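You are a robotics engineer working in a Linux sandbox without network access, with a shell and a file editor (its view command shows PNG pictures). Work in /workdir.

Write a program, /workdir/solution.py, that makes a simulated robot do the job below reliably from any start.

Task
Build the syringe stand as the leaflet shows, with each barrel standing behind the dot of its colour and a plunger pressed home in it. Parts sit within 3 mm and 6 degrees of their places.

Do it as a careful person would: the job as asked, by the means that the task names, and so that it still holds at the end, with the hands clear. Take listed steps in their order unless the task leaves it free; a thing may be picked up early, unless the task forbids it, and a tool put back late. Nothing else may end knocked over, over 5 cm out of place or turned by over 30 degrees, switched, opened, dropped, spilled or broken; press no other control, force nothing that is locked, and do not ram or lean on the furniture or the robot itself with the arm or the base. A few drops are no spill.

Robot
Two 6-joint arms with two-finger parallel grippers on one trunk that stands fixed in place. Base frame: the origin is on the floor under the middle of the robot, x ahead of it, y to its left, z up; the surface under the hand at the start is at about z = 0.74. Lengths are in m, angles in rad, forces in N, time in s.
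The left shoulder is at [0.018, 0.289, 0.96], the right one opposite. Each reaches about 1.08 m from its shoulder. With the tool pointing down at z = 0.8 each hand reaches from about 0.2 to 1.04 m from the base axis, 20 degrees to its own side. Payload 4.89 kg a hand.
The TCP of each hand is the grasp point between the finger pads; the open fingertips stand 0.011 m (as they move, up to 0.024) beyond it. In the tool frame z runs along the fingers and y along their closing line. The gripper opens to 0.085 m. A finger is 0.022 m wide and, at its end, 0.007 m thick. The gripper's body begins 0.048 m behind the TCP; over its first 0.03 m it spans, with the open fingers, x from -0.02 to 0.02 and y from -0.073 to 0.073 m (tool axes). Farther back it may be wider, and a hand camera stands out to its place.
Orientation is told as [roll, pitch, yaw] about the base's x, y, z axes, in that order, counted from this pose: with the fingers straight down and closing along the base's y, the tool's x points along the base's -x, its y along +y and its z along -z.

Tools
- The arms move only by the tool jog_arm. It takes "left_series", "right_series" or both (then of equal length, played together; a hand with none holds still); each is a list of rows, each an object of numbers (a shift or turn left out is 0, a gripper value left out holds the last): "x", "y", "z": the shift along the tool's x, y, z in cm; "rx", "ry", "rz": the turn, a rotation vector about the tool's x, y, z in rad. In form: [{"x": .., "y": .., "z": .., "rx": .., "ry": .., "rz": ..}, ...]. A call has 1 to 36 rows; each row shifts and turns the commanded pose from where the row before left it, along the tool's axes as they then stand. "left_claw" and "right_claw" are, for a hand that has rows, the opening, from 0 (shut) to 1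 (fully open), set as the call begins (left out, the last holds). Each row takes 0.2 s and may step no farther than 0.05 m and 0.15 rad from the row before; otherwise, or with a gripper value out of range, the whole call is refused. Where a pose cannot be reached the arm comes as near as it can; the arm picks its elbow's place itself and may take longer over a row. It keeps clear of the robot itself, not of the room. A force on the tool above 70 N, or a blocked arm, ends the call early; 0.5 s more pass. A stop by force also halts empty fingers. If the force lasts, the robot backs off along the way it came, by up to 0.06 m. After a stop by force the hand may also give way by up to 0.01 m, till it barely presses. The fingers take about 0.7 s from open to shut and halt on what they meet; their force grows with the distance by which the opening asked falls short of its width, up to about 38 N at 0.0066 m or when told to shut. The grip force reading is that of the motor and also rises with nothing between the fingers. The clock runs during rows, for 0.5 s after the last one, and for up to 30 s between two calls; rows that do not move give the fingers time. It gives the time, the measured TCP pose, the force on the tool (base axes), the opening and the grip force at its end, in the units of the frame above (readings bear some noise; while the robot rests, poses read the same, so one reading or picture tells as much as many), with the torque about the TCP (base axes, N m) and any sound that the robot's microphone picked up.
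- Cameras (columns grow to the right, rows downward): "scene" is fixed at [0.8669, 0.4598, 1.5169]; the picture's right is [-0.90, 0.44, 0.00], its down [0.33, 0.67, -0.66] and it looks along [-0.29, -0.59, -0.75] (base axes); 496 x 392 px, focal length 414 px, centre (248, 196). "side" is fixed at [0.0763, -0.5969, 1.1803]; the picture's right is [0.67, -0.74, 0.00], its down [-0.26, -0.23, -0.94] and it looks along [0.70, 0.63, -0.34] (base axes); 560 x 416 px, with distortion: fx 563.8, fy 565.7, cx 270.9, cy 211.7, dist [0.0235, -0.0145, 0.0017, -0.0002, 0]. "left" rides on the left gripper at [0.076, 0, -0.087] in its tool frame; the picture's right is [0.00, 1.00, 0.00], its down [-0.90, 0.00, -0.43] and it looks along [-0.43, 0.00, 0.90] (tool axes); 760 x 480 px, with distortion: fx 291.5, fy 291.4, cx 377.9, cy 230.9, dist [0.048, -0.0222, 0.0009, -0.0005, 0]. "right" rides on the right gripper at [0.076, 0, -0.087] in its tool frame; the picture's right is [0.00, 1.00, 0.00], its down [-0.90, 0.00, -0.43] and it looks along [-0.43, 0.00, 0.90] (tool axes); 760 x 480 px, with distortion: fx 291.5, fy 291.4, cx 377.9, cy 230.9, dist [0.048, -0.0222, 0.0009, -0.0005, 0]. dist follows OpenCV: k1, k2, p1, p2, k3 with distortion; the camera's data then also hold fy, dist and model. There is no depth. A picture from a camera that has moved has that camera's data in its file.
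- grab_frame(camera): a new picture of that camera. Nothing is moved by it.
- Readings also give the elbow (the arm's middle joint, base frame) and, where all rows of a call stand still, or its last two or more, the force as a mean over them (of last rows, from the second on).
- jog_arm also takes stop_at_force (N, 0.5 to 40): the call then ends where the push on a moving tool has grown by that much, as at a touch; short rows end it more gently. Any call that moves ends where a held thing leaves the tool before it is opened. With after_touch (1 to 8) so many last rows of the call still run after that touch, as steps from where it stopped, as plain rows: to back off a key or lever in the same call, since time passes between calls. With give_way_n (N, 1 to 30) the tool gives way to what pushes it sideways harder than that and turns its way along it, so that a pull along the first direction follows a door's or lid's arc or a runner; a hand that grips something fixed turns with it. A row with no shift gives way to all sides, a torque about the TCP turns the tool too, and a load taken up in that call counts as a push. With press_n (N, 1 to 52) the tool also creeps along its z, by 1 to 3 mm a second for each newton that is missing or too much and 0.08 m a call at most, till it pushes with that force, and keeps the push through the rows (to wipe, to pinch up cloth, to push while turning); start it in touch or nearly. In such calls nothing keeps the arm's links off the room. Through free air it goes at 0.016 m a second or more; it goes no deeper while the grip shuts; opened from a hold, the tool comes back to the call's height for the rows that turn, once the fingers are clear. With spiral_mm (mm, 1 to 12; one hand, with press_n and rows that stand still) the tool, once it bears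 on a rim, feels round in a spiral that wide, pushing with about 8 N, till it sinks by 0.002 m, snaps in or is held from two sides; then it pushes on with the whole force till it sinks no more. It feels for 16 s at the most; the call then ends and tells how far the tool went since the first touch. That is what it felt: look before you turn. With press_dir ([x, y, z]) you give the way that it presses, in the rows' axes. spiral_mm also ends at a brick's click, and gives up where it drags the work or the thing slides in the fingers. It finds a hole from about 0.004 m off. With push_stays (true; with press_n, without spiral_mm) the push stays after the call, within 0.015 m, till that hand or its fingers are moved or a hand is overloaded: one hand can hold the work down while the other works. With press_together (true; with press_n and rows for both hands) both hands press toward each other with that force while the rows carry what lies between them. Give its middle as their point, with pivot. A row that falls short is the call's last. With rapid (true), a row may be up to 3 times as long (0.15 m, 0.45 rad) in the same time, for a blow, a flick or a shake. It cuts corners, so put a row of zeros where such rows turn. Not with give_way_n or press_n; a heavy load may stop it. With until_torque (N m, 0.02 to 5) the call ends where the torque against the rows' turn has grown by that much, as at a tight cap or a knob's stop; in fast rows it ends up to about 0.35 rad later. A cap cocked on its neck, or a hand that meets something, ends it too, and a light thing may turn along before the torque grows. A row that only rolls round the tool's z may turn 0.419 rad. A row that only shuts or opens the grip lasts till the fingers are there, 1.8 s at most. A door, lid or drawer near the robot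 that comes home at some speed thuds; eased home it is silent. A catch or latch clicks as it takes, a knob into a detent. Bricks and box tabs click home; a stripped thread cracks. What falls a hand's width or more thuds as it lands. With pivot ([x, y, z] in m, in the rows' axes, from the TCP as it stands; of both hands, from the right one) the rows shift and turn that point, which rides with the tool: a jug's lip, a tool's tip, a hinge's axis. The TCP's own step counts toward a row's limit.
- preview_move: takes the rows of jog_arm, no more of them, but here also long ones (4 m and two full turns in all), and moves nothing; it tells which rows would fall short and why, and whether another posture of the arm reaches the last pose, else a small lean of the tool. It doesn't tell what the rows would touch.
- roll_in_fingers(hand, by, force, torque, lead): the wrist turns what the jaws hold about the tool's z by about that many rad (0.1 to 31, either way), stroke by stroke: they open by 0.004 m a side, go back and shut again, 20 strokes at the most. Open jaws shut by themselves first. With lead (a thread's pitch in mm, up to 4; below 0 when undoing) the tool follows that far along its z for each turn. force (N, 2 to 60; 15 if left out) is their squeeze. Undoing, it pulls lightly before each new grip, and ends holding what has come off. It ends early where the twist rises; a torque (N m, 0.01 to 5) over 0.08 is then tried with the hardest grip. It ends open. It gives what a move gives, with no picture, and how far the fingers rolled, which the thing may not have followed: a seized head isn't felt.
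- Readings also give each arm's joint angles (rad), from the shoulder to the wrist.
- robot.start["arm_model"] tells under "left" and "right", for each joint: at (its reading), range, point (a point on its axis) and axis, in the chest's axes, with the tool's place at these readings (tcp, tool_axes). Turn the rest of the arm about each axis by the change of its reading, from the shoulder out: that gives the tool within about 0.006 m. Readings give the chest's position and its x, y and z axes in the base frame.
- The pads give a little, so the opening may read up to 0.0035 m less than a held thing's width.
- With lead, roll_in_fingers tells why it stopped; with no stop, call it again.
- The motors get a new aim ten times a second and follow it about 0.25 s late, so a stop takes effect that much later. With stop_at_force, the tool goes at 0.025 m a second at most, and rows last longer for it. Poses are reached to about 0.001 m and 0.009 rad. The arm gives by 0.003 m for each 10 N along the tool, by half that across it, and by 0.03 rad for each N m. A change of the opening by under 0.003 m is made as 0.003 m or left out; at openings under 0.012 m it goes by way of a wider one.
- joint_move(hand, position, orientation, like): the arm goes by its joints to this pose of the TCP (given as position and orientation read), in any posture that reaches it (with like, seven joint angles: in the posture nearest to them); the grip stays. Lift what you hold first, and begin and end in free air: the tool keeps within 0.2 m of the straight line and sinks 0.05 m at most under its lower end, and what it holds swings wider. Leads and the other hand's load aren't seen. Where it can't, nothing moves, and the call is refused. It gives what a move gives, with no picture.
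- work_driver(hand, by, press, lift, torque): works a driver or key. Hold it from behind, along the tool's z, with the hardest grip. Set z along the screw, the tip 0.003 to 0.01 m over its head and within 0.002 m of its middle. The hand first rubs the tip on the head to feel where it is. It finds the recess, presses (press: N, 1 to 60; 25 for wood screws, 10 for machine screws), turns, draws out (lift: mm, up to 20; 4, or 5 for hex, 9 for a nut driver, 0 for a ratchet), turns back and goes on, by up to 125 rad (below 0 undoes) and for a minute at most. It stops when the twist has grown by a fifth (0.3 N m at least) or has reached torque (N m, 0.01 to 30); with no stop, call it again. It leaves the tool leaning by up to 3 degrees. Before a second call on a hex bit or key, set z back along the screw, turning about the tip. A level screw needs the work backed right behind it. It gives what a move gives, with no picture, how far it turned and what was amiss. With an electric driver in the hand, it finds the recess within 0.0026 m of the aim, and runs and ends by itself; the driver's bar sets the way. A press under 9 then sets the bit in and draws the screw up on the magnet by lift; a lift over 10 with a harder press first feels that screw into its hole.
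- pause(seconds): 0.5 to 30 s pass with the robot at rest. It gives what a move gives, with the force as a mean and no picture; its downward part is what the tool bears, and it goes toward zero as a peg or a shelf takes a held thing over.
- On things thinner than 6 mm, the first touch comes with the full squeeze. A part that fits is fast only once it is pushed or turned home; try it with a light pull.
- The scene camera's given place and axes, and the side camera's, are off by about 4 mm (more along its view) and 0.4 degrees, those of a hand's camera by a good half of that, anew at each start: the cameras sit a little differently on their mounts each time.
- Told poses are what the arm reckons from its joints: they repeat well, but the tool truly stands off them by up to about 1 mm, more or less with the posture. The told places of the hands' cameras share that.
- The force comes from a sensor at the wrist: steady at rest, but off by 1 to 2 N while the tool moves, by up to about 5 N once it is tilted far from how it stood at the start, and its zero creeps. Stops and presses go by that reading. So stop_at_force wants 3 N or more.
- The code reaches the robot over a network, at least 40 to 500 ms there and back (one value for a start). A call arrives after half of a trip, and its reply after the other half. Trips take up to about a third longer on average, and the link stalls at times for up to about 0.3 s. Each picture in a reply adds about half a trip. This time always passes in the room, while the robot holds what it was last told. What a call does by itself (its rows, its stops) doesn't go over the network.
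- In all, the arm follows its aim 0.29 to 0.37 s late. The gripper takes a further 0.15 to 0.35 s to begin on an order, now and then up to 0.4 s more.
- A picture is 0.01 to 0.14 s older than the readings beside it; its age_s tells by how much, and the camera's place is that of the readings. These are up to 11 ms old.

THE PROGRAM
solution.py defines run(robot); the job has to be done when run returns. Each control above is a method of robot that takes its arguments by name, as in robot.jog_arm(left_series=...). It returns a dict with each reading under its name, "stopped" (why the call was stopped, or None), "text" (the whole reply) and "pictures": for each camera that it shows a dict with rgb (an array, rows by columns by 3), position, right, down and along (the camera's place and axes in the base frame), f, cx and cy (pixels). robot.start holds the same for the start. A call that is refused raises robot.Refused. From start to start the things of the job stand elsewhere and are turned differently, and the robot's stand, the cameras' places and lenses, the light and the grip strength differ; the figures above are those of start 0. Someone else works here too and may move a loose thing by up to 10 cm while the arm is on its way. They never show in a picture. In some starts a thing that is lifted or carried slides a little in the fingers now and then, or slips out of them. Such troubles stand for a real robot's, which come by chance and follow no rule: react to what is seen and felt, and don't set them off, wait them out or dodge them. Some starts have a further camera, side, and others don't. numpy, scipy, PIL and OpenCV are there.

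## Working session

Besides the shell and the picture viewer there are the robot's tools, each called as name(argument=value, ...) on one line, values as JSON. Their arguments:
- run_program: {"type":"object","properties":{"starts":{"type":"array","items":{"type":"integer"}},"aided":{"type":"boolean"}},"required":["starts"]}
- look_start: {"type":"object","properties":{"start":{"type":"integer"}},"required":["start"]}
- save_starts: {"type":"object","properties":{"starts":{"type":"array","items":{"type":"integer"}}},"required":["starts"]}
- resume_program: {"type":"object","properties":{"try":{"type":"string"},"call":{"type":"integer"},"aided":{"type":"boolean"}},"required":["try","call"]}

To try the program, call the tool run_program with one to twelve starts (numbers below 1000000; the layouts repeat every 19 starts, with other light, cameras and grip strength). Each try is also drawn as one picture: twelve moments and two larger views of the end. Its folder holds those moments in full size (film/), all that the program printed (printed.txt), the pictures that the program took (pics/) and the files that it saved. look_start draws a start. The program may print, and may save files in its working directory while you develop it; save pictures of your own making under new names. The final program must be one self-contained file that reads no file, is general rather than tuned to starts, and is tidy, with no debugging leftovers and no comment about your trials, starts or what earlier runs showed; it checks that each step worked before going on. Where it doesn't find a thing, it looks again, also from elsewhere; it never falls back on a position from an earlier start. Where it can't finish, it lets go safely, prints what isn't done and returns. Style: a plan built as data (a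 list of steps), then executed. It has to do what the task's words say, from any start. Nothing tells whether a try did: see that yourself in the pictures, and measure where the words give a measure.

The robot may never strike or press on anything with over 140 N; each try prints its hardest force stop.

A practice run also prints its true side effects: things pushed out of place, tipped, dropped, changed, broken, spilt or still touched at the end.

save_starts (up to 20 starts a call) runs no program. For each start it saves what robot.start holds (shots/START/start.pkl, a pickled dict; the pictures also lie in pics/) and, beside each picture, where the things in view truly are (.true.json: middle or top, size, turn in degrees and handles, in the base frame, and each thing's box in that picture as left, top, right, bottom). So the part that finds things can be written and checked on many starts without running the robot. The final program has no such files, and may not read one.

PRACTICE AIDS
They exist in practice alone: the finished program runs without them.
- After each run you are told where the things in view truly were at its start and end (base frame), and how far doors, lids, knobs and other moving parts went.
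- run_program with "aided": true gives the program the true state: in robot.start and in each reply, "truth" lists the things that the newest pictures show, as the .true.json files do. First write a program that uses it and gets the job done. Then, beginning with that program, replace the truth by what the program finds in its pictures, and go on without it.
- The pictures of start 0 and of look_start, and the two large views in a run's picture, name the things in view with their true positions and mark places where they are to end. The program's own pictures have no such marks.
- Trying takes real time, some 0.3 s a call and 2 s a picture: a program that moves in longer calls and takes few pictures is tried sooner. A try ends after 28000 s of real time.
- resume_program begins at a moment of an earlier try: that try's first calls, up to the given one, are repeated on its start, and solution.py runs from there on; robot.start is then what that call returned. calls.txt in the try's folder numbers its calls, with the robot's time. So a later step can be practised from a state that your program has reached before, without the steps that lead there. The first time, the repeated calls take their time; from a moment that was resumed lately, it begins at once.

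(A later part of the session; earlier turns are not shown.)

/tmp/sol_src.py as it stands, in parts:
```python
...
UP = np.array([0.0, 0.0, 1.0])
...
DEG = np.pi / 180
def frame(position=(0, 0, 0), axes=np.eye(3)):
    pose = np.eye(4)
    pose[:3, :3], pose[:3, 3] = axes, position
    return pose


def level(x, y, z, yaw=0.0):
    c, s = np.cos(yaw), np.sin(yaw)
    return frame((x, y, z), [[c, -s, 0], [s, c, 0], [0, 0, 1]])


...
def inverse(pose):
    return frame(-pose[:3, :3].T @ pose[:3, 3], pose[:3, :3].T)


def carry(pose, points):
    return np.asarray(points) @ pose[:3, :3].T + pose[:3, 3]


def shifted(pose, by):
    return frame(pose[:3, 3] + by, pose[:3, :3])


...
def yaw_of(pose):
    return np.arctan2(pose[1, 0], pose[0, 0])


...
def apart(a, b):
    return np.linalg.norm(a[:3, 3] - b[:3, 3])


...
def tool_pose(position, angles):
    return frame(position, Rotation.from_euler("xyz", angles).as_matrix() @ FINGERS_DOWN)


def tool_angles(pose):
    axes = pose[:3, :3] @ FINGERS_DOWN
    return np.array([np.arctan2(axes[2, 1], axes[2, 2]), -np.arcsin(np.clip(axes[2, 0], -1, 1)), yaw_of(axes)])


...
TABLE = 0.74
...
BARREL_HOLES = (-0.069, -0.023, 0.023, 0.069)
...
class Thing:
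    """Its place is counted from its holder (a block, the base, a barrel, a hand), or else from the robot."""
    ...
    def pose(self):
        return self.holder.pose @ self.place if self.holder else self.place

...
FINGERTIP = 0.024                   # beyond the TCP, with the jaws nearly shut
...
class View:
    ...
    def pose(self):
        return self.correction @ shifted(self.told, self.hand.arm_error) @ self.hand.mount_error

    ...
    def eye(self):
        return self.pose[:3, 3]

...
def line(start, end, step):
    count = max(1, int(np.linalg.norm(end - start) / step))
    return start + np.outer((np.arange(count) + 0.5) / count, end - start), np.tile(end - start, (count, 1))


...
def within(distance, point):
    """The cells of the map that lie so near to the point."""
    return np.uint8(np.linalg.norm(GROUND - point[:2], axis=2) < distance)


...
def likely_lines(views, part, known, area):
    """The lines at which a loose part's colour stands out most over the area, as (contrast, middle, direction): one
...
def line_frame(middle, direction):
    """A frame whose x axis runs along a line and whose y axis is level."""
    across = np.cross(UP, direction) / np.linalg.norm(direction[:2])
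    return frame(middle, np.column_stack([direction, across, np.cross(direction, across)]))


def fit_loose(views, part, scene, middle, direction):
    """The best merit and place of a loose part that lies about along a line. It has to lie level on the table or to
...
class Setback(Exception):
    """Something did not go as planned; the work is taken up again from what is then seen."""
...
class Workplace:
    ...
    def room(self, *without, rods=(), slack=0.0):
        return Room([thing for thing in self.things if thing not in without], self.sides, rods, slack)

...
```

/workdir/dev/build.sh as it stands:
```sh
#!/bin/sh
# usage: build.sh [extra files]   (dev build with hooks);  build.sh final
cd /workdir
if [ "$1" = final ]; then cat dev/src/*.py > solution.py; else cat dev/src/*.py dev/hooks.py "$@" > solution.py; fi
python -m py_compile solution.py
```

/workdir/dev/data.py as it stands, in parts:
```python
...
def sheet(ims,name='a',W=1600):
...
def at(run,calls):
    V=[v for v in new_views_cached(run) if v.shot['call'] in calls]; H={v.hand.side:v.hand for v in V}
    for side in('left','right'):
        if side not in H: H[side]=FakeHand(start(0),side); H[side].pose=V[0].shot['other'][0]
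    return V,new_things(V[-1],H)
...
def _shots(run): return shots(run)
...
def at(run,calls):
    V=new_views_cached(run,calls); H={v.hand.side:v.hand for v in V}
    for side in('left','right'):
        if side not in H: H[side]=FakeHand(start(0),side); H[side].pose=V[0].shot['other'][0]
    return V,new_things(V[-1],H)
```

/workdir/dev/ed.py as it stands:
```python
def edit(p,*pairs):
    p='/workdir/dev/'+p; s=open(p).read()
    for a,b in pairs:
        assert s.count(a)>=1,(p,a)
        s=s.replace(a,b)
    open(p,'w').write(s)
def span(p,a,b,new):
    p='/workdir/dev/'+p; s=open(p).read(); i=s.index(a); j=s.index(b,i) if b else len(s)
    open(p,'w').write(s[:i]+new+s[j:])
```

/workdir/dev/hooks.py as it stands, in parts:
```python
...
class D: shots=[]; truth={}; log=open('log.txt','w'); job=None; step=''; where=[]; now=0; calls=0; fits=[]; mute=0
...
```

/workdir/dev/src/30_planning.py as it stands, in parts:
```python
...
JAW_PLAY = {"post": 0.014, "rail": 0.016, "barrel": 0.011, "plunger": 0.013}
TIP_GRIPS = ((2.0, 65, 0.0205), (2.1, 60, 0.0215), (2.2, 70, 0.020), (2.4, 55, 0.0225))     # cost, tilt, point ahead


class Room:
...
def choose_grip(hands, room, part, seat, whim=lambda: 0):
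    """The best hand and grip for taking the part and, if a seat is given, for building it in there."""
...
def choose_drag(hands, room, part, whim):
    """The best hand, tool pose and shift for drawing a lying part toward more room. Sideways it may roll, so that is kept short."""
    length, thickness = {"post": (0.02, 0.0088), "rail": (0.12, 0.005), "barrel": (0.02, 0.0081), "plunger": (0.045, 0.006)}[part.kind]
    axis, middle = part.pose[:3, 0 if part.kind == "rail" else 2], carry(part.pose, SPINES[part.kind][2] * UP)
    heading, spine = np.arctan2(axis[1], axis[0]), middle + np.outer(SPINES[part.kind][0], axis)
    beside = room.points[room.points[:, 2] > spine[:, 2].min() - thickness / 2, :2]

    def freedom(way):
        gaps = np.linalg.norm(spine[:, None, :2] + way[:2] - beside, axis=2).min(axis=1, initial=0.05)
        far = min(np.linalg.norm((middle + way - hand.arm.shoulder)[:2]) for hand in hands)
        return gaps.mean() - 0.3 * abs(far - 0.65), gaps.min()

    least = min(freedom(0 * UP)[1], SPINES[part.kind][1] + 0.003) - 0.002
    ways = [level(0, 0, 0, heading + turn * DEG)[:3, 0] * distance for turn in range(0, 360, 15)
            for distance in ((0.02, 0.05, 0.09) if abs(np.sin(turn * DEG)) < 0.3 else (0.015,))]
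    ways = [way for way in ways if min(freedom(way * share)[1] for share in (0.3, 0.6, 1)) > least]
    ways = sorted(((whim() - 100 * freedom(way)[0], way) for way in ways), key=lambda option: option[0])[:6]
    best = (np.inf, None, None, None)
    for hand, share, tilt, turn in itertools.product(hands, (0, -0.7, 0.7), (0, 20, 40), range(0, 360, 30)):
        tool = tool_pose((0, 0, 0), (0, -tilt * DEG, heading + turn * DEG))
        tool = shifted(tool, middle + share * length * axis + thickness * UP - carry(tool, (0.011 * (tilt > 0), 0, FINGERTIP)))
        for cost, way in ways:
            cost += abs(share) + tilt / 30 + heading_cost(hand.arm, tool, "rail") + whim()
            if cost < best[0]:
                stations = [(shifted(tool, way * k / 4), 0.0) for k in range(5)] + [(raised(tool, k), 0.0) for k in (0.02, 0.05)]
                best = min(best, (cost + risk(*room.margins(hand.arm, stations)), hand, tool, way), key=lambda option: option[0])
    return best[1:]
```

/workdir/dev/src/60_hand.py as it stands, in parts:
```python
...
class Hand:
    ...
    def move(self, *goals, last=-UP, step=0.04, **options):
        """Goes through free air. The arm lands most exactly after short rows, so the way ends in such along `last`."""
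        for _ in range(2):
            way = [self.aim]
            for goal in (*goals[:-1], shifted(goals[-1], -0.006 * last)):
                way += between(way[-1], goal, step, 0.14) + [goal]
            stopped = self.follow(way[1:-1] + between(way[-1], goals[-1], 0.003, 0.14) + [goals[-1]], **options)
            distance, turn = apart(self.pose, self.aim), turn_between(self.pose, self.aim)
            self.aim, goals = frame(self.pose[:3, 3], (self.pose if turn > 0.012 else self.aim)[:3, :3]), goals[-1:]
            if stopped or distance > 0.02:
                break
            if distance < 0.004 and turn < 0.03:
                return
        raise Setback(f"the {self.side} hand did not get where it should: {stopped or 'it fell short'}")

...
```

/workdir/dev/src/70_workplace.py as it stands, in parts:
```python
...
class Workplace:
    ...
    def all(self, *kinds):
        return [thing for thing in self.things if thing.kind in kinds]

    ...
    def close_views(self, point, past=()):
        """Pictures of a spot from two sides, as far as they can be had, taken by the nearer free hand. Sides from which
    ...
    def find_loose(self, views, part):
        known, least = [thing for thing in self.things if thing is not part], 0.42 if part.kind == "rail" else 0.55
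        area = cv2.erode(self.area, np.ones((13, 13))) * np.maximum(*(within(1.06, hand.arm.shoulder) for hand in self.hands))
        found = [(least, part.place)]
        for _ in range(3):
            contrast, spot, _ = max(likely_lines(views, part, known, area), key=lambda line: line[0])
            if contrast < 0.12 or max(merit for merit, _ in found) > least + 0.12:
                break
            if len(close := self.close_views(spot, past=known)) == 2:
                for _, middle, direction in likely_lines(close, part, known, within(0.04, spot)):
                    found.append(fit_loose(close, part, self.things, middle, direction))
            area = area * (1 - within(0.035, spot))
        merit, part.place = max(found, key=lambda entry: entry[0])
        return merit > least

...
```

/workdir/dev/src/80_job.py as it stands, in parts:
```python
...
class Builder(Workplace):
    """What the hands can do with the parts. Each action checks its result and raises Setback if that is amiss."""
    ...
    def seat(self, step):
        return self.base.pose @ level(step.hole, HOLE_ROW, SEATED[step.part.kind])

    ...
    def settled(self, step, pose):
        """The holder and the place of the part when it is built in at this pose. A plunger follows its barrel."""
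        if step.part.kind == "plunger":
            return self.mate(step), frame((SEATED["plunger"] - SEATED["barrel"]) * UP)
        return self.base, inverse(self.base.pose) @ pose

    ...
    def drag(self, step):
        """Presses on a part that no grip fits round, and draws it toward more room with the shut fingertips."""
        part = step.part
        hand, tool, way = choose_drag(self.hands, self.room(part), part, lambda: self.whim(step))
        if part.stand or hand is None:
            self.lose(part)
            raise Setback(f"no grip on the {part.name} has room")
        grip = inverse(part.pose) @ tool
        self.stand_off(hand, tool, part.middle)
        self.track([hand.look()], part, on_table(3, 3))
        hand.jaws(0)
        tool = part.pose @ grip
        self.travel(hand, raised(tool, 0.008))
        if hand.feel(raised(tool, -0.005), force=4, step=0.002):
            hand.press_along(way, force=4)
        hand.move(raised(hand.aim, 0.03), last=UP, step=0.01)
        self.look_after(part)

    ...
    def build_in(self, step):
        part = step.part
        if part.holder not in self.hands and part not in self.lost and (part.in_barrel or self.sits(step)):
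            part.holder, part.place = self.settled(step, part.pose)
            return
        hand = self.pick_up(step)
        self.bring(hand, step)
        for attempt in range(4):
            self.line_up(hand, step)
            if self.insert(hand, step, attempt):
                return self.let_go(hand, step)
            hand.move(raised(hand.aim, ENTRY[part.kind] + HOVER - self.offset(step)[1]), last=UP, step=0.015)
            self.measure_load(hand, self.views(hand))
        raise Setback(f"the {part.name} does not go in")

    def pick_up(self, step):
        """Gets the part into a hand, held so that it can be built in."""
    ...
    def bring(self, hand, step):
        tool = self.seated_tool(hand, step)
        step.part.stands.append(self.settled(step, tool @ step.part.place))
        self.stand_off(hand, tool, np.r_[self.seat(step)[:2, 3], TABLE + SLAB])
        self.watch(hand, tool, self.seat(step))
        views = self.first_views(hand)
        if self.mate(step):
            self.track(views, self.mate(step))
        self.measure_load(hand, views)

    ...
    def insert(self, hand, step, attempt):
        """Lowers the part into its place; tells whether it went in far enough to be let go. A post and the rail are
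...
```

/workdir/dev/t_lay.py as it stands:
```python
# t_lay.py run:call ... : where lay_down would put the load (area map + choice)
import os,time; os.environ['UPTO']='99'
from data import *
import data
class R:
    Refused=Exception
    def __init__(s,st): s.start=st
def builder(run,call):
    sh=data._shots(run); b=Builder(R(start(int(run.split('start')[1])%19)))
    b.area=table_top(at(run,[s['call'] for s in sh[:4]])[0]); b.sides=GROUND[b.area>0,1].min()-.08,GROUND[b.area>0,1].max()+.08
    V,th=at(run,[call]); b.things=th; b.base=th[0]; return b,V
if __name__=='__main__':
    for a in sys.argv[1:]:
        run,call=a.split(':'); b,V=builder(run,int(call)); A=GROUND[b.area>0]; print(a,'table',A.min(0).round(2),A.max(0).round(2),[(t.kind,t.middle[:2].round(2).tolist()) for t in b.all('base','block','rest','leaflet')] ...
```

```bash
cd /workdir && grep -n "DROP" runs/024_start7/log.txt; awk '/DROP hover plunger/{f=1} f' runs/024_start7/log.txt | grep -v "track" | head -90 | cut -c1-170
```

```text
36: 172.4  65   DROP lift post [0.634 0.261 0.818]
57: 233.2  94   DROP lift rail [0.58  0.047 0.78 ]
138: 508.4 198   DROP carry green barrel [ 0.706 -0.075  0.962]
315:1049.9 418   DROP hover plunger [0.745 0.104 0.956]
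1049.9 418   DROP hover plunger [0.745 0.104 0.956]
1054.8 421 !!!! travel the plunger has slipped out fits [0.27 0.36 0.59]
1054.8 421   recover
1065.4 423   take_stock
1098.9 440     bore False
1098.9 440     lines 0.16 [0.976 0.292 0.748] [0.99 0.14 0.  ] 0.27 [ 0.757 -0.251  0.777] [-0.41  0.82  0.39]
1114.2 445     lines 0.02 [ 0.772 -0.278  0.748] [-0.06 -1.    0.  ] 0.31 [ 0.741 -0.253  0.812] [ 0.49 -0.28 -0.83]
1114.2 445     loose 0.01
1114.2 445     loose 0.23
1114.2 445     lines 0.16 [0.977 0.292 0.748] [-0.99 -0.14  0.  ] 0.24 [ 0.714 -0.159  0.798] [-0.42  0.69  0.59]
1128.5 449     lines 0.02 [ 0.742 -0.155  0.748] [0.11 0.99 0.  ] 0.19 [ 0.715 -0.175  0.806] [ 0.57 -0.25 -0.78]
1128.5 449     loose 0.04
1128.5 449     loose 0.23
1128.5 449     lines 0.16 [0.976 0.292 0.748] [-0.99 -0.14  0.  ] 0.22 [0.725 0.34  0.775] [ 0.44  0.83 -0.33]
1146.7 454     lines 0.01 [0.738 0.337 0.748] [1.   0.07 0.  ] 0.27 [0.714 0.355 0.813] [ 0.28 -0.21 -0.94]
1146.7 454     loose 0.09
1146.7 454     loose 0.15
1146.7 454   sought plunger LOST [0.746 0.103 0.83 ] [0.17 0.16 0.62 0.14 0.15 0.51]
1191.3 470     bore False
1191.3 470     lines 0.10 [0.979 0.293 0.748] [-0.99 -0.12  0.  ] 0.23 [ 0.758 -0.254  0.776] [-0.37  0.85  0.38]
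1211.4 476     lines 0.03 [ 0.778 -0.269  0.748] [ 0.76 -0.65  0.  ] 0.37 [ 0.737 -0.25   0.821] [ 0.5  -0.31 -0.81]
1211.4 476     loose 0.01
1211.4 476     loose 0.29
1211.4 476     lines 0.10 [0.979 0.293 0.748] [-0.99 -0.12  0.  ] 0.20 [ 0.755 -0.193  0.775] [ 0.92 -0.38 -0.08]
1227.8 480     lines 0.03 [ 0.776 -0.194  0.748] [ 0.98 -0.19  0.  ] 0.33 [ 0.768 -0.182  0.81 ] [-0.63  0.17  0.76]
1227.8 480     loose 0.01
1227.8 480     loose 0.32
1227.8 480     lines 0.10 [0.979 0.293 0.748] [0.99 0.12 0.  ] 0.19 [ 0.691 -0.207  0.775] [ 0.68 -0.73 -0.08]
1243.9 484     lines -0.00 [ 0.661 -0.222  0.748] [-0.4   0.92  0.  ] 0.18 [ 0.662 -0.184  0.8  ] [ 0.49 -0.09 -0.87]
1243.9 484     loose 0.08
1243.9 484     loose 0.14
1243.9 484   sought plunger LOST [0.746 0.103 0.83 ] [0.1  0.12 0.44 0.07 0.07 0.44]
1271.1 494     lines 0.55 [0.809 0.028 0.748] [-0.21  0.98  0.  ] 0.60 [0.702 0.267 0.798] [ 0.9  -0.39  0.21]
1281.4 498     lines 0.02 [0.739 0.259 0.748] [0.92 0.38 0.  ] 0.34 [0.732 0.264 0.809] [-0.59 -0.23  0.78]
1281.4 498     loose 0.09
1281.4 498     loose 0.23
1281.4 498     lines 0.55 [0.809 0.029 0.748] [ 0.21 -0.98  0.  ] 0.59 [0.743 0.167 0.844] [-0.44  0.82 -0.37]
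1294.1 502     lines 0.00 [0.708 0.182 0.748] [-0.65 -0.76  0.  ] 0.23 [0.746 0.135 0.877] [ 0.36 -0.59 -0.72]
1294.1 502     loose 0.03
1294.1 502     loose 0.36
1294.1 502     lines 0.55 [0.809 0.029 0.748] [ 0.21 -0.98  0.  ] 0.59 [0.693 0.303 0.782] [-0.95  0.25 -0.17]
1306.8 506     lines 0.02 [0.715 0.326 0.748] [-0.58 -0.81  0.  ] 0.21 [0.706 0.329 0.801] [ 0.49  0.54 -0.68]
1306.8 506     loose 0.04
1306.8 506     loose 0.31
1306.8 506   sought plunger LOST [0.746 0.103 0.83 ] [0.34 0.28 0.79 0.31 0.31 0.89]
1321.8 511     lines 0.20 [ 1.057 -0.118  0.748] [0.95 0.31 0.  ] 0.32 [0.699 0.23  0.789] [ 0.23 -0.9   0.36]
1336.2 516     lines 0.00 [0.731 0.21  0.748] [0.33 0.95 0.  ] 0.35 [0.728 0.257 0.812] [-0.59 -0.39  0.7 ]
1336.2 516     loose 0.05
1336.2 516     loose 0.21
1336.2 516     lines 0.20 [ 1.057 -0.118  0.748] [-0.95 -0.31  0.  ] 0.29 [0.686 0.268 0.791] [ 0.13 -0.92  0.37]
1349.0 520     lines 0.04 [0.672 0.236 0.748] [-0.63 -0.78  0.  ] 0.33 [0.721 0.263 0.816] [-0.67 -0.29  0.68]
1349.0 520     loose 0.05
1349.0 520     loose 0.23
1349.0 520     lines 0.20 [ 1.057 -0.118  0.748] [-0.95 -0.31  0.  ] 0.32 [0.708 0.171 0.813] [ 0.12 -0.91  0.39]
1361.7 524     lines 0.01 [0.68  0.143 0.748] [-0.19  0.98  0.  ] 0.02 [0.723 0.206 0.832] [ 0.39 -0.91  0.15]
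1361.7 524     loose 0.08
1361.7 524     loose 0.09
1361.7 524   sought plunger LOST [0.746 0.103 0.83 ] [0.23 0.22 0.21 0.12 0.14 0.38]
1383.1 532     lines 0.21 [1.046 0.521 0.748] [ 1.   -0.05  0.  ] 0.41 [ 0.657 -0.148  0.803] [-0.12 -0.92 -0.37]
1397.1 537     lines 0.00 [ 0.691 -0.133  0.748] [-0.37  0.93  0.  ] 0.21 [ 0.654 -0.175  0.807] [-0.53  0.31  0.79]
1397.1 537     loose 0.02
1397.1 537     loose 0.13
1397.1 537     lines 0.21 [1.046 0.521 0.748] [-1.    0.05  0.  ] 0.42 [ 0.651 -0.186  0.789] [0.14 0.92 0.36]
1409.5 541     lines 0.00 [ 0.642 -0.18   0.748] [-0.37 -0.93  0.  ] 0.19 [ 0.652 -0.18   0.808] [ 0.58 -0.17 -0.79]
1409.5 541     loose 0.19
1409.5 541     loose 0.14
1409.5 541     lines 0.21 [0.692 0.683 0.748] [-0.94 -0.33  0.  ] 0.32 [0.748 0.266 0.8  ] [ 0.51  0.17 -0.84]
1426.1 546     lines 0.03 [0.778 0.281 0.748] [0.98 0.21 0.  ] 0.15 [0.729 0.291 0.793] [ 0.22 -0.9   0.39]
1426.1 546     loose 0.04
1426.1 546     loose 0.19
1426.1 546   sought plunger LOST [0.746 0.103 0.83 ] [0.14 0.14 0.58 0.18 0.21 0.88]
1426.1 546 == build in the plunger -0.069
1426.1 546 !!!! build_in the plunger cannot be found fits [0.18 0.21 0.88]
1426.1 546   recover
1435.4 548   take_stock
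1469.1 564     bore False
1469.1 564     lines 0.18 [0.855 0.222 0.748] [-0.14  0.99  0.  ] 0.26 [ 0.753 -0.244  0.783] [-0.35  0.83  0.43]
1484.2 569     lines 0.03 [ 0.777 -0.269  0.748] [-0. -1.  0.] 0.35 [ 0.735 -0.249  0.822] [ 0.47 -0.37 -0.8 ]
1484.2 569     loose 0.01
1484.2 569     loose 0.30
1484.2 569     lines 0.18 [0.855 0.222 0.748] [ 0.14 -0.99  0.  ] 0.22 [ 0.699 -0.201  0.799] [ 0.24 -0.75 -0.62]
1498.2 573     lines 0.02 [ 0.702 -0.164  0.748] [-0.54  0.84  0.  ] 0.27 [ 0.723 -0.23   0.824] [ 0.54 -0.56 -0.62]
1498.2 573     loose 0.08
1498.2 573     loose 0.30
1498.2 573     lines 0.18 [0.855 0.222 0.748] [-0.14  0.99  0.  ] 0.22 [ 0.712 -0.159  0.798] [-0.41  0.69  0.6 ]
1511.8 577     lines 0.02 [ 0.745 -0.157  0.748] [0.81 0.59 0.  ] 0.17 [ 0.718 -0.176  0.802] [-0.59  0.23  0.78]
1511.8 577     loose 0.04
1511.8 577     loose 0.14
1511.8 577   sought plunger LOST [0.746 0.103 0.83 ] [0.15 0.23 0.39 0.17 0.17 0.55]
1551.1 593     bore False
```

```bash
cd /workdir && python - <<'EOF'
import sys; sys.path.insert(0,'dev')
from ed import *
span('src/70_workplace.py','        for _ in range(3):\n            contrast, spot','        merit, part.place = max(found, key=lambda entry: entry[0])\n        return merit > least',
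'''        for _ in range(2):
            for contrast, spot, _ in sorted(likely_lines(views, part, known, area), key=lambda line: -line[0]):
                wanted = contrast > 0.15 and (area * within(0.01, spot)).any() and max(entry[0] for entry in found) < least + 0.12
                if wanted and len(close := self.close_views(spot, past=known)) == 2:
                    for _, middle, direction in likely_lines(close, part, known, within(0.04, spot)):
                        found.append(fit_loose(close, part, self.things, middle, direction))
                area = area * (1 - within(0.035, spot))
''')
edit('src/80_job.py',
("""        step.part.stands.append(self.settled(step, tool @ step.part.place))
""","""        for hole in BARREL_HOLES if step.part.kind == "barrel" else [step.hole]:
            step.part.stands.append(self.settled(step, shifted(tool @ step.part.place, (hole - step.hole) * self.base.pose[:3, 0])))
"""),
("""        hand = self.pick_up(step)
""","""        if any(other is not part and apart(other.pose, self.seat(step)) < 0.01 for other in self.all(part.kind)):
            raise Setback(f"another {part.kind} stands in the place")
        hand = self.pick_up(step)
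"""))
EOF
sed -n '/def find_loose/,/return merit > least/p' dev/src/70_workplace.py; dev/build.sh dev/drops.py
```

```text
    def find_loose(self, views, part):
        known, least = [thing for thing in self.things if thing is not part], 0.42 if part.kind == "rail" else 0.55
        area = cv2.erode(self.area, np.ones((13, 13))) * np.maximum(*(within(1.06, hand.arm.shoulder) for hand in self.hands))
        found = [(least, part.place)]
        for _ in range(2):
            for contrast, spot, _ in sorted(likely_lines(views, part, known, area), key=lambda line: -line[0]):
                wanted = contrast > 0.15 and (area * within(0.01, spot)).any() and max(entry[0] for entry in found) < least + 0.12
                if wanted and len(close := self.close_views(spot, past=known)) == 2:
                    for _, middle, direction in likely_lines(close, part, known, within(0.04, spot)):
                        found.append(fit_loose(close, part, self.things, middle, direction))
                area = area * (1 - within(0.035, spot))
        merit, part.place = max(found, key=lambda entry: entry[0])
        return merit > least
```

run_program(starts=[7,1,5,10], aided=true)

```text
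start 7: the program ran to its end; ended at 2876 s after 1045 calls; force stops 0; side effects: none; picture: runs/025_start7/film.png
truly, at the start (base frame, m): syringe stand base middle [0.752, 0.032, 0.758], turned -75.0 degrees; stand post middle [0.633, 0.26, 0.797], turned -65.0 degrees; stand post middle [0.668, -0.187, 0.797], turned -112.0 degrees; stand rail middle [0.579, 0.046, 0.757], turned -120.0 degrees; syringe barrel middle [0.709, -0.23, 0.805], turned -22.0 degrees; syringe barrel middle [0.718, 0.326, 0.805], turned -65.0 degrees; syringe barrel middle [0.774, -0.202, 0.805], turned -112.0 degrees; syringe barrel middle [0.693, 0.259, 0.805], turned 25.0 degrees; syringe plunger middle [0.755, -0.248, 0.794], turned -112.0 degrees; syringe plunger middle [0.738, 0.28, 0.794], turned -65.0 degrees; syringe plunger middle [0.727, -0.184, 0.794], turned -112.0 degrees; syringe plunger middle [0.672, 0.305, 0.794], turned -65.0 degrees; drying block middle [0.681, 0.281, 0.758], turned -65.0 degrees; drying block middle [0.716, -0.206, 0.758], turned -112.0 degrees; rail rest middle [0.579, 0.046, 0.746], turned -120.0 degrees
truly, at the end (base frame, m): syringe stand base middle [0.752, 0.032, 0.758], turned -75.0 degrees; stand post middle [0.733, 0.143, 0.797], turned -63.0 degrees; stand post middle [0.789, -0.073, 0.797], turned -107.0 degrees; stand rail middle [0.761, 0.035, 0.823], turned -75.0 degrees; syringe barrel middle [0.744, 0.102, 0.805], turned -76.0 degrees; syringe barrel middle [0.755, 0.057, 0.805], turned -76.0 degrees; syringe barrel middle [0.767, 0.012, 0.805], turned 103.0 degrees; syringe barrel middle [0.779, -0.032, 0.805], turned -75.0 degrees; syringe plunger middle [0.779, -0.032, 0.83], turned -93.0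 degrees; syringe plunger middle [0.818, -0.006, 0.748], turned -167.0 degrees; syringe plunger middle [0.767, 0.012, 0.83], turned -98.0 degrees; syringe plunger middle [0.755, 0.057, 0.83], turned -101.0 degrees; drying block middle [0.681, 0.281, 0.758], turned -65.0 degrees
forced drop lift post
forced drop lift rail
Setback while trying to build in the rail: the rail has slipped out.
forced drop carry green barrel
Setback while trying to build in the green barrel: the green barrel has slipped out.
forced drop hover plunger
Setback while trying to build in the plunger: the plunger has slipped out.
Setback while trying to build in the plunger: no grip on the plunger has room.
Setback while trying to build in the plunger: no grip on the plunger has room.
Setback while trying to build in the plunger: no grip on the plunger has room.
Setback while trying to build in the plunger: no grip on the plunger has room.
Setback while trying to build in the plunger: no grip on the plunger has room.
Setback while trying to build in the plunger: no grip on the plunger has room.
Setback while trying to build in the plunger: no grip on the plunger has room.
Not done: build in the plunger, press the plunger.
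VERDICT False po0.5 po1.8 ra0.8 ba0.9/-1 ba0.9/-1 ba0.9/-2 ba0.7/0 pl45.6 pl0.8 pl0.8 pl0.6

start 1: the program ran to its end; ended at 1377 s after 540 calls; force stops 0; side effects: none; picture: runs/025_start1/film.png
truly, at the start (base frame, m): syringe stand base middle [0.819, 0.071, 0.758], turned -73.0 degrees; stand post middle [0.683, 0.337, 0.797], turned -96.0 degrees; stand post middle [0.737, -0.172, 0.797], turned -76.0 degrees; stand rail middle [0.622, 0.051, 0.757], turned -105.0 degrees; syringe barrel middle [0.795, -0.182, 0.805], turned 14.0 degrees; syringe barrel middle [0.789, 0.351, 0.805], turned -96.0 degrees; syringe barrel middle [0.831, -0.122, 0.805], turned -76.0 degrees; syringe barrel middle [0.734, 0.306, 0.805], turned -6.0 degrees; syringe plunger middle [0.844, -0.17, 0.794], turned -76.0 degrees; syringe plunger middle [0.784, 0.301, 0.794], turned -96.0 degrees; syringe plunger middle [0.783, -0.134, 0.794], turned -76.0 degrees; syringe plunger middle [0.739, 0.356, 0.794], turned -96.0 degrees; drying block middle [0.735, 0.331, 0.758], turned -96.0 degrees; drying block middle [0.787, -0.159, 0.758], turned -76.0 degrees; rail rest middle [0.622, 0.051, 0.746], turned -105.0 degrees; syringe leaflet middle [1.019, 0.135, 0.873], turned -89.0 degrees
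truly, at the end (base frame, m): syringe stand base middle [0.819, 0.071, 0.758], turned -73.0 degrees; stand post middle [0.795, 0.181, 0.797], turned 74.0 degrees; stand post middle [0.861, -0.033, 0.797], turned -88.0 degrees; stand rail middle [0.828, 0.074, 0.823], turned -73.0 degrees; syringe barrel middle [0.808, 0.14, 0.805], turned 107.0 degrees; syringe barrel middle [0.821, 0.096, 0.805], turned -75.0 degrees; syringe barrel middle [0.835, 0.052, 0.805], turned -75.0 degrees; syringe barrel middle [0.849, 0.008, 0.805], turned -74.0 degrees; syringe plunger middle [0.849, 0.008, 0.83], turned 3.0 degrees; syringe plunger middle [0.808, 0.14, 0.83], turned -96.0 degrees; syringe plunger middle [0.835, 0.052, 0.83], turned -63.0 degrees; syringe plunger middle [0.821, 0.096, 0.83], turned -78.0 degrees
forced drop hover post
Setback while trying to build in the post: the post has slipped out.
forced drop carry rail
Setback while trying to build in the rail: the rail has slipped out.
forced drop hover red barrel
Setback while trying to build in the red barrel: the red barrel has slipped out.
forced drop carry plunger
Setback while trying to build in the plunger: the plunger has slipped out.
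The stand is built.
VERDICT True po0.9 po0.4 ra0.6 ba0.6/0 ba1.0/-2 ba0.6/-2 ba0.6/-1 pl0.5 pl0.9 pl0.4 pl0.4

start 5: the program ran to its end; ended at 1512 s after 559 calls; force stops 0; side effects: none; picture: runs/025_start5/film.png
truly, at the start (base frame, m): syringe stand base middle [0.705, 0.078, 0.758], turned -86.0 degrees; stand post middle [0.624, 0.308, 0.797], turned -78.0 degrees; stand post middle [0.694, -0.155, 0.797], turned -103.0 degrees; stand rail middle [0.593, 0.05, 0.757], turned -96.0 degrees; syringe barrel middle [0.741, -0.191, 0.805], turned -13.0 degrees; syringe barrel middle [0.72, 0.355, 0.805], turned -78.0 degrees; syringe barrel middle [0.801, -0.154, 0.805], turned -103.0 degrees; syringe barrel middle [0.682, 0.296, 0.805], turned 12.0 degrees; syringe plunger middle [0.79, -0.202, 0.794], turned -103.0 degrees; syringe plunger middle [0.731, 0.306, 0.794], turned -78.0 degrees; syringe plunger middle [0.753, -0.142, 0.794], turned -103.0 degrees; syringe plunger middle [0.671, 0.344, 0.794], turned -78.0 degrees; drying block middle [0.674, 0.32, 0.758], turned -78.0 degrees; rail rest middle [0.593, 0.05, 0.746], turned -96.0 degrees
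truly, at the end (base frame, m): syringe stand base middle [0.705, 0.077, 0.758], turned -86.0 degrees; stand post middle [0.708, 0.19, 0.797], turned -69.0 degrees; stand post middle [0.722, -0.034, 0.797], turned -106.0 degrees; stand rail middle [0.715, 0.078, 0.823], turned -87.0 degrees; syringe barrel middle [0.71, 0.147, 0.805], turned 92.0 degrees; syringe barrel middle [0.714, 0.101, 0.805], turned -87.0 degrees; syringe barrel middle [0.717, 0.055, 0.805], turned 93.0 degrees; syringe barrel middle [0.719, 0.009, 0.805], turned -87.0 degrees; syringe plunger middle [0.719, 0.009, 0.83], turned -112.0 degrees; syringe plunger middle [0.71, 0.147, 0.83], turned -76.0 degrees; syringe plunger middle [0.717, 0.055, 0.83], turned 80.0 degrees; syringe plunger middle [0.714, 0.101, 0.83], turned -73.0 degrees; drying block middle [0.674, 0.32, 0.758], turned -78.0 degrees
forced drop carry post
Setback while trying to build in the post: the post has slipped out.
forced drop hover rail
Setback while trying to build in the rail: the rail has slipped out.
forced drop carry green barrel
Setback while trying to build in the green barrel: the green barrel has slipped out.
forced drop carry plunger
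Setback while trying to build in the plunger: the plunger has slipped out.
The stand is built.
VERDICT True po1.0 po0.8 ra0.3 ba0.7/-2 ba0.9/-1 ba0.7/-1 ba0.9/-1 pl0.6 pl0.8 pl0.5 pl0.8

start 10: the program ran to its end; ended at 1459 s after 550 calls; force stops 0; side effects: none; picture: runs/025_start10/film.png
truly, at the start (base frame, m): syringe stand base middle [0.771, -0.027, 0.758], turned -89.0 degrees; stand post middle [0.771, 0.216, 0.797], turned -81.0 degrees; stand post middle [0.671, -0.28, 0.797], turned -92.0 degrees; stand rail middle [0.645, 0.048, 0.757], turned -88.0 degrees; syringe barrel middle [0.724, -0.307, 0.805], turned -2.0 degrees; syringe barrel middle [0.869, 0.258, 0.805], turned -81.0 degrees; syringe barrel middle [0.776, -0.258, 0.805], turned -92.0 degrees; syringe barrel middle [0.828, 0.2, 0.805], turned 9.0 degrees; syringe plunger middle [0.774, -0.308, 0.794], turned -92.0 degrees; syringe plunger middle [0.877, 0.209, 0.794], turned -81.0 degrees; syringe plunger middle [0.726, -0.257, 0.794], turned -92.0 degrees; syringe plunger middle [0.82, 0.25, 0.794], turned -81.0 degrees; drying block middle [0.723, -0.282, 0.758], turned -92.0 degrees; drying block middle [0.822, 0.225, 0.758], turned -81.0 degrees; rail rest middle [0.645, 0.048, 0.746], turned -88.0 degrees
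truly, at the end (base frame, m): syringe stand base middle [0.771, -0.027, 0.758], turned -89.0 degrees; stand post middle [0.779, 0.085, 0.797], turned -73.0 degrees; stand post middle [0.784, -0.139, 0.797], turned -89.0 degrees; stand rail middle [0.782, -0.026, 0.823], turned -88.0 degrees; syringe barrel middle [0.78, 0.042, 0.805], turned 92.0 degrees; syringe barrel middle [0.781, -0.003, 0.805], turned 92.0 degrees; syringe barrel middle [0.782, -0.05, 0.805], turned -89.0 degrees; syringe barrel middle [0.784, -0.095, 0.805], turned -89.0 degrees; syringe plunger middle [0.784, -0.095, 0.83], turned 31.0 degrees; syringe plunger middle [0.78, 0.042, 0.83], turned -64.0 degrees; syringe plunger middle [0.782, -0.05, 0.83], turned -116.0 degrees; syringe plunger middle [0.781, -0.003, 0.83], turned -75.0 degrees
forced drop carry post
Setback while trying to build in the post: the post has slipped out.
forced drop carry rail
Setback while trying to build in the rail: the rail has slipped out.
forced drop carry yellow barrel
Setback while trying to build in the yellow barrel: the yellow barrel has slipped out.
forced drop carry plunger
Setback while trying to build in the plunger: the plunger has slipped out.
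The stand is built.
VERDICT True po0.3 po1.1 ra1.3 ba0.6/1 ba1.0/1 ba0.8/0 ba2.0/0 pl0.4 pl1.0 pl0.7 pl2.0
```

```bash
cd /workdir && awk '/DROP hover plunger/{f=1} f' runs/025_start7/log.txt | grep -v "track\|lines\|loose" | head -40 | cut -c1-170
```

```text
1076.3 440   DROP hover plunger [0.745 0.103 0.956]
1078.1 441       *  thud [1.1, 2.0, 0.1] [0.7373, 0.1042, 0.986]
1081.2 443 !!!! travel the plunger has slipped out fits [0.85 0.89 0.78]
1081.2 443   recover
1091.4 445   take_stock
1125.2 462     bore False
1158.3 472   sought plunger LOST [0.745 0.103 0.83 ] [0.18 0.15 0.63 0.14 0.21 0.57]
1201.6 488     bore False
1235.8 497   sought plunger LOST [0.745 0.103 0.83 ] [0.29 0.28 0.62 0.28 0.26 0.68]
1308.0 520   sought plunger err   1.1   3.5  -0.0 rel  -0.1   2.0   0.3 lean 90.1/89 [ 0.819 -0.002  0.748] [0.8  0.81 0.5  0.79 0.79 0.51]
1308.0 520 == build in the plunger -0.069
1308.0 520   drag
1308.0 520 !!!! drag no grip on the plunger has room fits [0.79 0.79 0.51]
1308.0 520   recover
1329.3 522   take_stock
1360.1 538     bore False
1388.2 547   sought plunger LOST [0.745 0.103 0.83 ] [0.22 0.24 0.78 0.19 0.2  0.83]
1433.4 563     bore False
1469.2 572   sought plunger LOST [0.745 0.103 0.83 ] [0.25 0.26 0.83 0.16 0.14 0.81]
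1548.5 596   sought plunger err   1.1   2.2   0.3 rel  -0.1   0.4   0.6 lean 89.7/89 [ 0.819 -0.004  0.748] [0.04 0.04 0.09 0.07 0.07 0.14]
1548.5 596 == build in the plunger -0.069
1548.5 596   drag
1548.5 596 !!!! drag no grip on the plunger has room fits [0.07 0.07 0.14]
1548.5 596   recover
1570.1 598   take_stock
1601.0 614     bore False
1643.0 627   sought plunger LOST [0.745 0.103 0.83 ] [0.18 0.18 0.26 0.37 0.33 0.47]
1683.1 643     bore False
1723.8 654   sought plunger LOST [0.745 0.103 0.83 ] [0.32 0.22 0.94 0.2  0.19 0.33]
1753.0 666   sought plunger err   2.9  -4.4   0.2 rel   1.9  -5.8   0.5 lean 89.4/89 [ 0.821 -0.01   0.748] [0.56 0.55 0.42 0.59 0.57 0.63]
1753.0 666 == build in the plunger -0.069
1753.0 666   drag
1753.0 666 !!!! drag no grip on the plunger has room fits [0.59 0.57 0.63]
1753.0 666   recover
1776.1 668   take_stock
1807.5 684     bore False
1871.8 703   sought plunger LOST [0.745 0.103 0.83 ] [0.24 0.21 0.35 0.22 0.23 0.57]
1912.8 719     bore False
1946.8 728   sought plunger LOST [0.745 0.103 0.83 ] [0.26 0.27 0.89 0.19 0.18 0.74]
1981.2 741   sought plunger err   2.7  -3.2   0.7 rel   1.5  -4.8   1.1 lean 89.6/89 [ 0.821 -0.009  0.749] [0.58 0.6  0.61 0.51 0.51 0.66]
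```

```bash
cd /workdir/dev && cat > /tmp/x.py <<'EOF'
import os,sys; os.environ['UPTO']='99'; sys.path.insert(0,'/workdir/dev')
from t_lay import *
run='025_start7'; sh=data._shots(run); calls=[s['call'] for s in sh if 505<s['call']<=520]; print(calls)
b,V=builder(run,calls[-1]); V,_=at(run,calls[-2:])
print([(t.name,t.middle.round(3).tolist()) for t in b.things if t.kind in('plunger','leaflet','base')])
lf=b.all('leaflet')[0]; print('leaflet foot',lf.pose[:3,3].round(3),yaw_of(lf.pose)/DEG)
sheet([np.uint8(v.rgb.clip(0,255)) for v in V],W=1520)
EOF
python /tmp/x.py
```

```text
[506, 509, 511, 514, 516, 518, 520]
[('base', [0.753, 0.034, 0.758]), ('plunger', [0.768, 0.014, 0.83]), ('plunger', [0.78, -0.03, 0.83]), ('plunger', [0.756, 0.058, 0.83]), ('leaflet', [0.886, 0.064, 0.758]), ('plunger', [0.72, 0.262, 0.818])]
leaflet foot [0.886 0.064 0.74 ] -79.98033058840038
```

View /workdir/view/a.png

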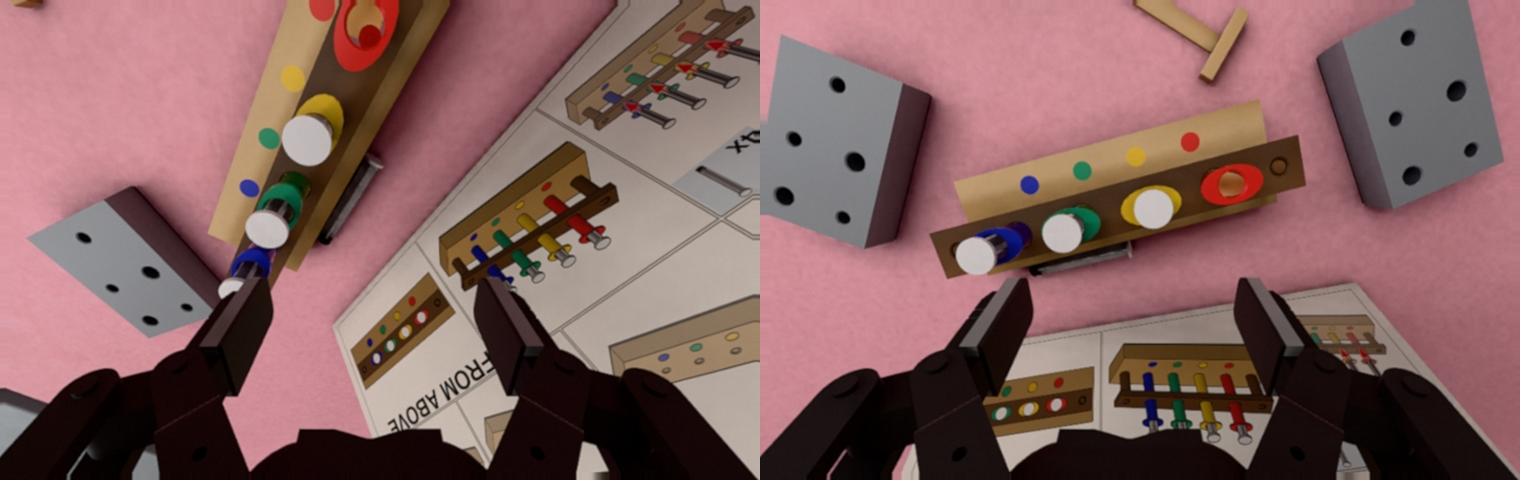

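```bash
cd /workdir/dev && python - <<'EOF'
from ed import *
edit('src/30_planning.py',
("(0, -0.7, 0.7), (0, 20, 40), range(0, 360, 30)):","(0, -0.7, 0.7), (0, 20, -20, 35, -35), range(0, 360, 30)):"),
("carry(tool, (0.011 * (tilt > 0), 0, FINGERTIP)))","carry(tool, (0.011 * np.sign(tilt), 0, FINGERTIP)))"),
("cost += abs(share) + tilt / 30 + heading_cost","cost += abs(share) + abs(tilt) / 30 + heading_cost"))
EOF
cat > /tmp/x.py <<'EOF'
import os,sys; os.environ['UPTO']='99'; sys.path.insert(0,'/workdir/dev')
from t_lay import *
run='025_start7'; sh=data._shots(run); calls=[s['call'] for s in sh if 520<s['call']<=530]
b,V=builder(run,calls[0])
for back in (0,.004,.01):
  for sense in (1,-1):
    d=level(0,0,0,-75*DEG)[:3,0]*sense; mid=np.array([.818,-.006,.748])+back*b.base.pose[:3,1]
    part=Thing('plunger',line_frame(mid,d)@frame(axes=np.roll(np.eye(3),1,axis=0))@frame(-.05*UP))
    print('v',carry(inverse(b.base.pose),mid).round(3),end=' ')
    for slack in (0,.0015):
        h,tool,way=choose_drag(b.hands,b.room(slack=slack),part,lambda:0)
        print(h and (h.side,(tool_angles(tool)/DEG).round(),way.round(3)),end=' ')
    h,g=choose_grip(b.hands,b.room(slack=.0015),part,None); print('grip',h and (h.side,(tool_angles(part.pose@g)/DEG).round()))
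EOF
python /tmp/x.py
```

```text
v [0.055 0.053 0.008] None None grip None
v [0.055 0.053 0.008] None None grip None
v [0.055 0.057 0.008] None None grip None
v [0.055 0.057 0.008] None None grip None
v [0.055 0.063 0.008] ('left', array([ 0., 20., 45.]), array([0.  , 0.09, 0.  ])) ('left', array([ 0., 20., 45.]), array([0.  , 0.09, 0.  ])) grip None
v [0.055 0.063 0.008] ('left', array([ 0., 20., 45.]), array([0.  , 0.09, 0.  ])) ('left', array([ 0., 20., 45.]), array([0.  , 0.09, 0.  ])) grip None
```

```bash
cd /workdir/dev && python - <<'EOF'
from ed import *
edit('src/30_planning.py',
("""    for hand, share, tilt, turn in itertools.product(hands, (0, -0.7, 0.7), (0, 20, -20, 35, -35), range(0, 360, 30)):
        tool = tool_pose((0, 0, 0), (0, -tilt * DEG, heading + turn * DEG))
""","""    for hand, share, (roll, tilt), turn in itertools.product(hands, (0, -0.7, 0.7), DRAG_LEANS, range(0, 360, 30)):
        tool = tool_pose((0, 0, 0), (roll * DEG, -tilt * DEG, heading + turn * DEG))
"""),
("cost += abs(share) + abs(tilt) / 30 + heading_cost","cost += abs(share) + np.hypot(roll, tilt) / 30 + heading_cost"),
("# cost, tilt, point ahead\n","# cost, tilt, point ahead\nDRAG_LEANS = ((0, 0), (0, 20), (0, -20), (0, 35), (0, -35), (20, 0), (-20, 0), (30, 0), (-30, 0))     # roll, tilt\n"))
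EOF
time python /tmp/x.py
```

```text
v [0.055 0.053 0.008] None ('left', array([-20.,  -0., -45.]), array([0.  , 0.09, 0.  ])) grip None
v [0.055 0.053 0.008] None ('left', array([-20.,  -0., -45.]), array([0.  , 0.09, 0.  ])) grip None
v [0.055 0.057 0.008] ('left', array([-20.,  -0., -45.]), array([0.  , 0.09, 0.  ])) ('left', array([-20.,  -0., -45.]), array([0.  , 0.09, 0.  ])) grip None
v [0.055 0.057 0.008] ('left', array([-20.,  -0., -45.]), array([0.  , 0.09, 0.  ])) ('left', array([-20.,  -0., -45.]), array([0.  , 0.09, 0.  ])) grip None
v [0.055 0.063 0.008] ('left', array([-20.,  -0., -45.]), array([0.  , 0.09, 0.  ])) ('left', array([-20.,  -0., -45.]), array([0.  , 0.09, 0.  ])) grip None
v [0.055 0.063 0.008] ('left', array([-20.,  -0., -45.]), array([0.  , 0.09, 0.  ])) ('left', array([-20.,  -0., -45.]), array([0.  , 0.09, 0.  ])) grip None
real	1m28.031s
user	1m27.553s
sys	0m0.327s
```

```bash
cd /workdir/dev && python - <<'EOF'
from ed import *
edit('src/80_job.py',("choose_drag(self.hands, self.room(part), part,","choose_drag(self.hands, self.room(part, slack=0.0015), part,"))
EOF
cat > forcedrag.py <<'EOF'


# forced drag (dev): the first two grip searches on each lying part fail
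_gf=Builder.grip_for; D.dragged={}
def grip_for(self,step,seat):
    p=step.part
    if not p.holder and p.middle[2]<TABLE+.012 and D.dragged.get(p,0)<2:
        D.dragged[p]=D.dragged.get(p,0)+1; return None,None
    return _gf(self,step,seat)
Builder.grip_for=grip_for
EOF
cd .. && dev/build.sh dev/drops.py dev/forcedrag.py && echo ok
```

```text
ok
```

run_program(starts=[7,18], aided=true)

```text
start 7: the program ran to its end; ended at 1602 s after 637 calls; force stops 0; side effects: none; picture: runs/026_start7/film.png
truly, at the start (base frame, m): syringe stand base middle [0.752, 0.032, 0.758], turned -75.0 degrees; stand post middle [0.633, 0.26, 0.797], turned -65.0 degrees; stand post middle [0.668, -0.187, 0.797], turned -112.0 degrees; stand rail middle [0.579, 0.046, 0.757], turned -120.0 degrees; syringe barrel middle [0.709, -0.23, 0.805], turned -22.0 degrees; syringe barrel middle [0.718, 0.326, 0.805], turned -65.0 degrees; syringe barrel middle [0.774, -0.202, 0.805], turned -112.0 degrees; syringe barrel middle [0.693, 0.259, 0.805], turned 25.0 degrees; syringe plunger middle [0.755, -0.248, 0.794], turned -112.0 degrees; syringe plunger middle [0.738, 0.28, 0.794], turned -65.0 degrees; syringe plunger middle [0.727, -0.184, 0.794], turned -112.0 degrees; syringe plunger middle [0.672, 0.305, 0.794], turned -65.0 degrees; drying block middle [0.681, 0.281, 0.758], turned -65.0 degrees; drying block middle [0.716, -0.206, 0.758], turned -112.0 degrees; rail rest middle [0.579, 0.046, 0.746], turned -120.0 degrees
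truly, at the end (base frame, m): syringe stand base middle [0.752, 0.032, 0.758], turned -76.0 degrees; stand post middle [0.733, 0.143, 0.797], turned -67.0 degrees; stand post middle [0.79, -0.073, 0.797], turned -108.0 degrees; stand rail middle [0.762, 0.035, 0.823], turned 105.0 degrees; syringe barrel middle [0.744, 0.102, 0.805], turned -74.0 degrees; syringe barrel middle [0.756, 0.057, 0.805], turned -75.0 degrees; syringe barrel middle [0.767, 0.012, 0.805], turned 105.0 degrees; syringe barrel middle [0.779, -0.032, 0.805], turned -77.0 degrees; syringe plunger middle [0.779, -0.032, 0.83], turned -105.0 degrees; syringe plunger middle [0.744, 0.102, 0.83], turned -5.0 degrees; syringe plunger middle [0.767, 0.012, 0.83], turned -102.0 degrees; syringe plunger middle [0.756, 0.057, 0.83], turned -86.0 degrees; drying block middle [0.681, 0.281, 0.758], turned -65.0 degrees
forced drop lift post
forced drop lift rail
Setback while trying to build in the rail: the rail has slipped out.
forced drop carry green barrel
Setback while trying to build in the green barrel: the green barrel has slipped out.
forced drop hover plunger
Setback while trying to build in the plunger: the plunger has slipped out.
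The stand is built.
VERDICT True po1.6 po1.8 ra0.7 ba1.3/2 ba0.6/1 ba0.6/1 ba0.9/-1 pl1.2 pl0.4 pl0.4 pl0.8

start 18: the program ran to its end; ended at 3042 s after 1016 calls; force stops 0; side effects: none; picture: runs/026_start18/film.png
truly, at the start (base frame, m): syringe stand base middle [0.745, -0.051, 0.758], turned 114.0 degrees; stand post middle [0.618, 0.24, 0.797], turned -111.0 degrees; stand post middle [0.65, -0.326, 0.797], turned -94.0 degrees; stand rail middle [0.567, -0.083, 0.757], turned -76.0 degrees; syringe barrel middle [0.702, -0.354, 0.805], turned -4.0 degrees; syringe barrel middle [0.724, 0.227, 0.805], turned -111.0 degrees; syringe barrel middle [0.756, -0.308, 0.805], turned -94.0 degrees; syringe barrel middle [0.659, 0.198, 0.805], turned -21.0 degrees; syringe plunger middle [0.752, -0.358, 0.794], turned -94.0 degrees; syringe plunger middle [0.706, 0.18, 0.794], turned -111.0 degrees; syringe plunger middle [0.706, -0.304, 0.794], turned -94.0 degrees; syringe plunger middle [0.677, 0.245, 0.794], turned -111.0 degrees; drying block middle [0.702, -0.329, 0.758], turned -94.0 degrees; drying block middle [0.666, 0.222, 0.758], turned -111.0 degrees; rail rest middle [0.567, -0.083, 0.746], turned -76.0 degrees; syringe leaflet middle [1.011, -0.084, 0.873], turned -79.0 degrees
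truly, at the end (base frame, m): syringe stand base middle [0.745, -0.052, 0.758], turned 114.0 degrees; stand post middle [0.69, 0.046, 0.797], turned 59.0 degrees; stand post middle [0.781, -0.158, 0.797], turned -81.0 degrees; stand rail middle [0.736, -0.056, 0.823], turned -66.0 degrees; syringe barrel middle [0.764, -0.119, 0.805], turned -67.0 degrees; syringe barrel middle [0.745, -0.077, 0.805], turned -67.0 degrees; syringe barrel middle [0.726, -0.035, 0.805], turned -67.0 degrees; syringe barrel middle [0.677, 0.07, 0.749], turned 114.0 degrees; syringe plunger middle [0.764, -0.119, 0.83], turned -86.0 degrees; syringe plunger middle [0.706, 0.181, 0.794], turned -110.0 degrees; syringe plunger middle [0.745, -0.077, 0.83], turned -89.0 degrees; syringe plunger middle [0.726, -0.035, 0.83], turned -118.0 degrees; drying block middle [0.666, 0.222, 0.758], turned -111.0 degrees; drying block middle [0.702, -0.329, 0.758], turned -94.0 degrees
forced drop hover post
Setback while trying to build in the post: the post has slipped out.
forced drop hover rail
Setback while trying to build in the rail: the rail has slipped out.
forced drop hover blue barrel
Setback while trying to build in the blue barrel: the blue barrel has slipped out.
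Setback while trying to build in the blue barrel: no grip on the blue barrel has room.
Setback while trying to build in the blue barrel: no grip on the blue barrel has room.
Setback while trying to build in the blue barrel: no grip on the blue barrel has room.
Setback while trying to build in the blue barrel: no grip on the blue barrel has room.
Setback while trying to build in the blue barrel: no grip on the blue barrel has room.
Setback while trying to build in the blue barrel: no grip on the blue barrel has room.
Setback while trying to build in the blue barrel: no grip on the blue barrel has room.
Not done: build in the blue barrel, square the blue barrel, build in the plunger, press the plunger, square the blue barrel.
VERDICT False po0.6 po0.5 ra0.2 ba0.5/-1 ba0.6/-1 ba0.7/-1 ba45.7/-1 pl0.3 pl0.3 pl0.6 pl45.7
```

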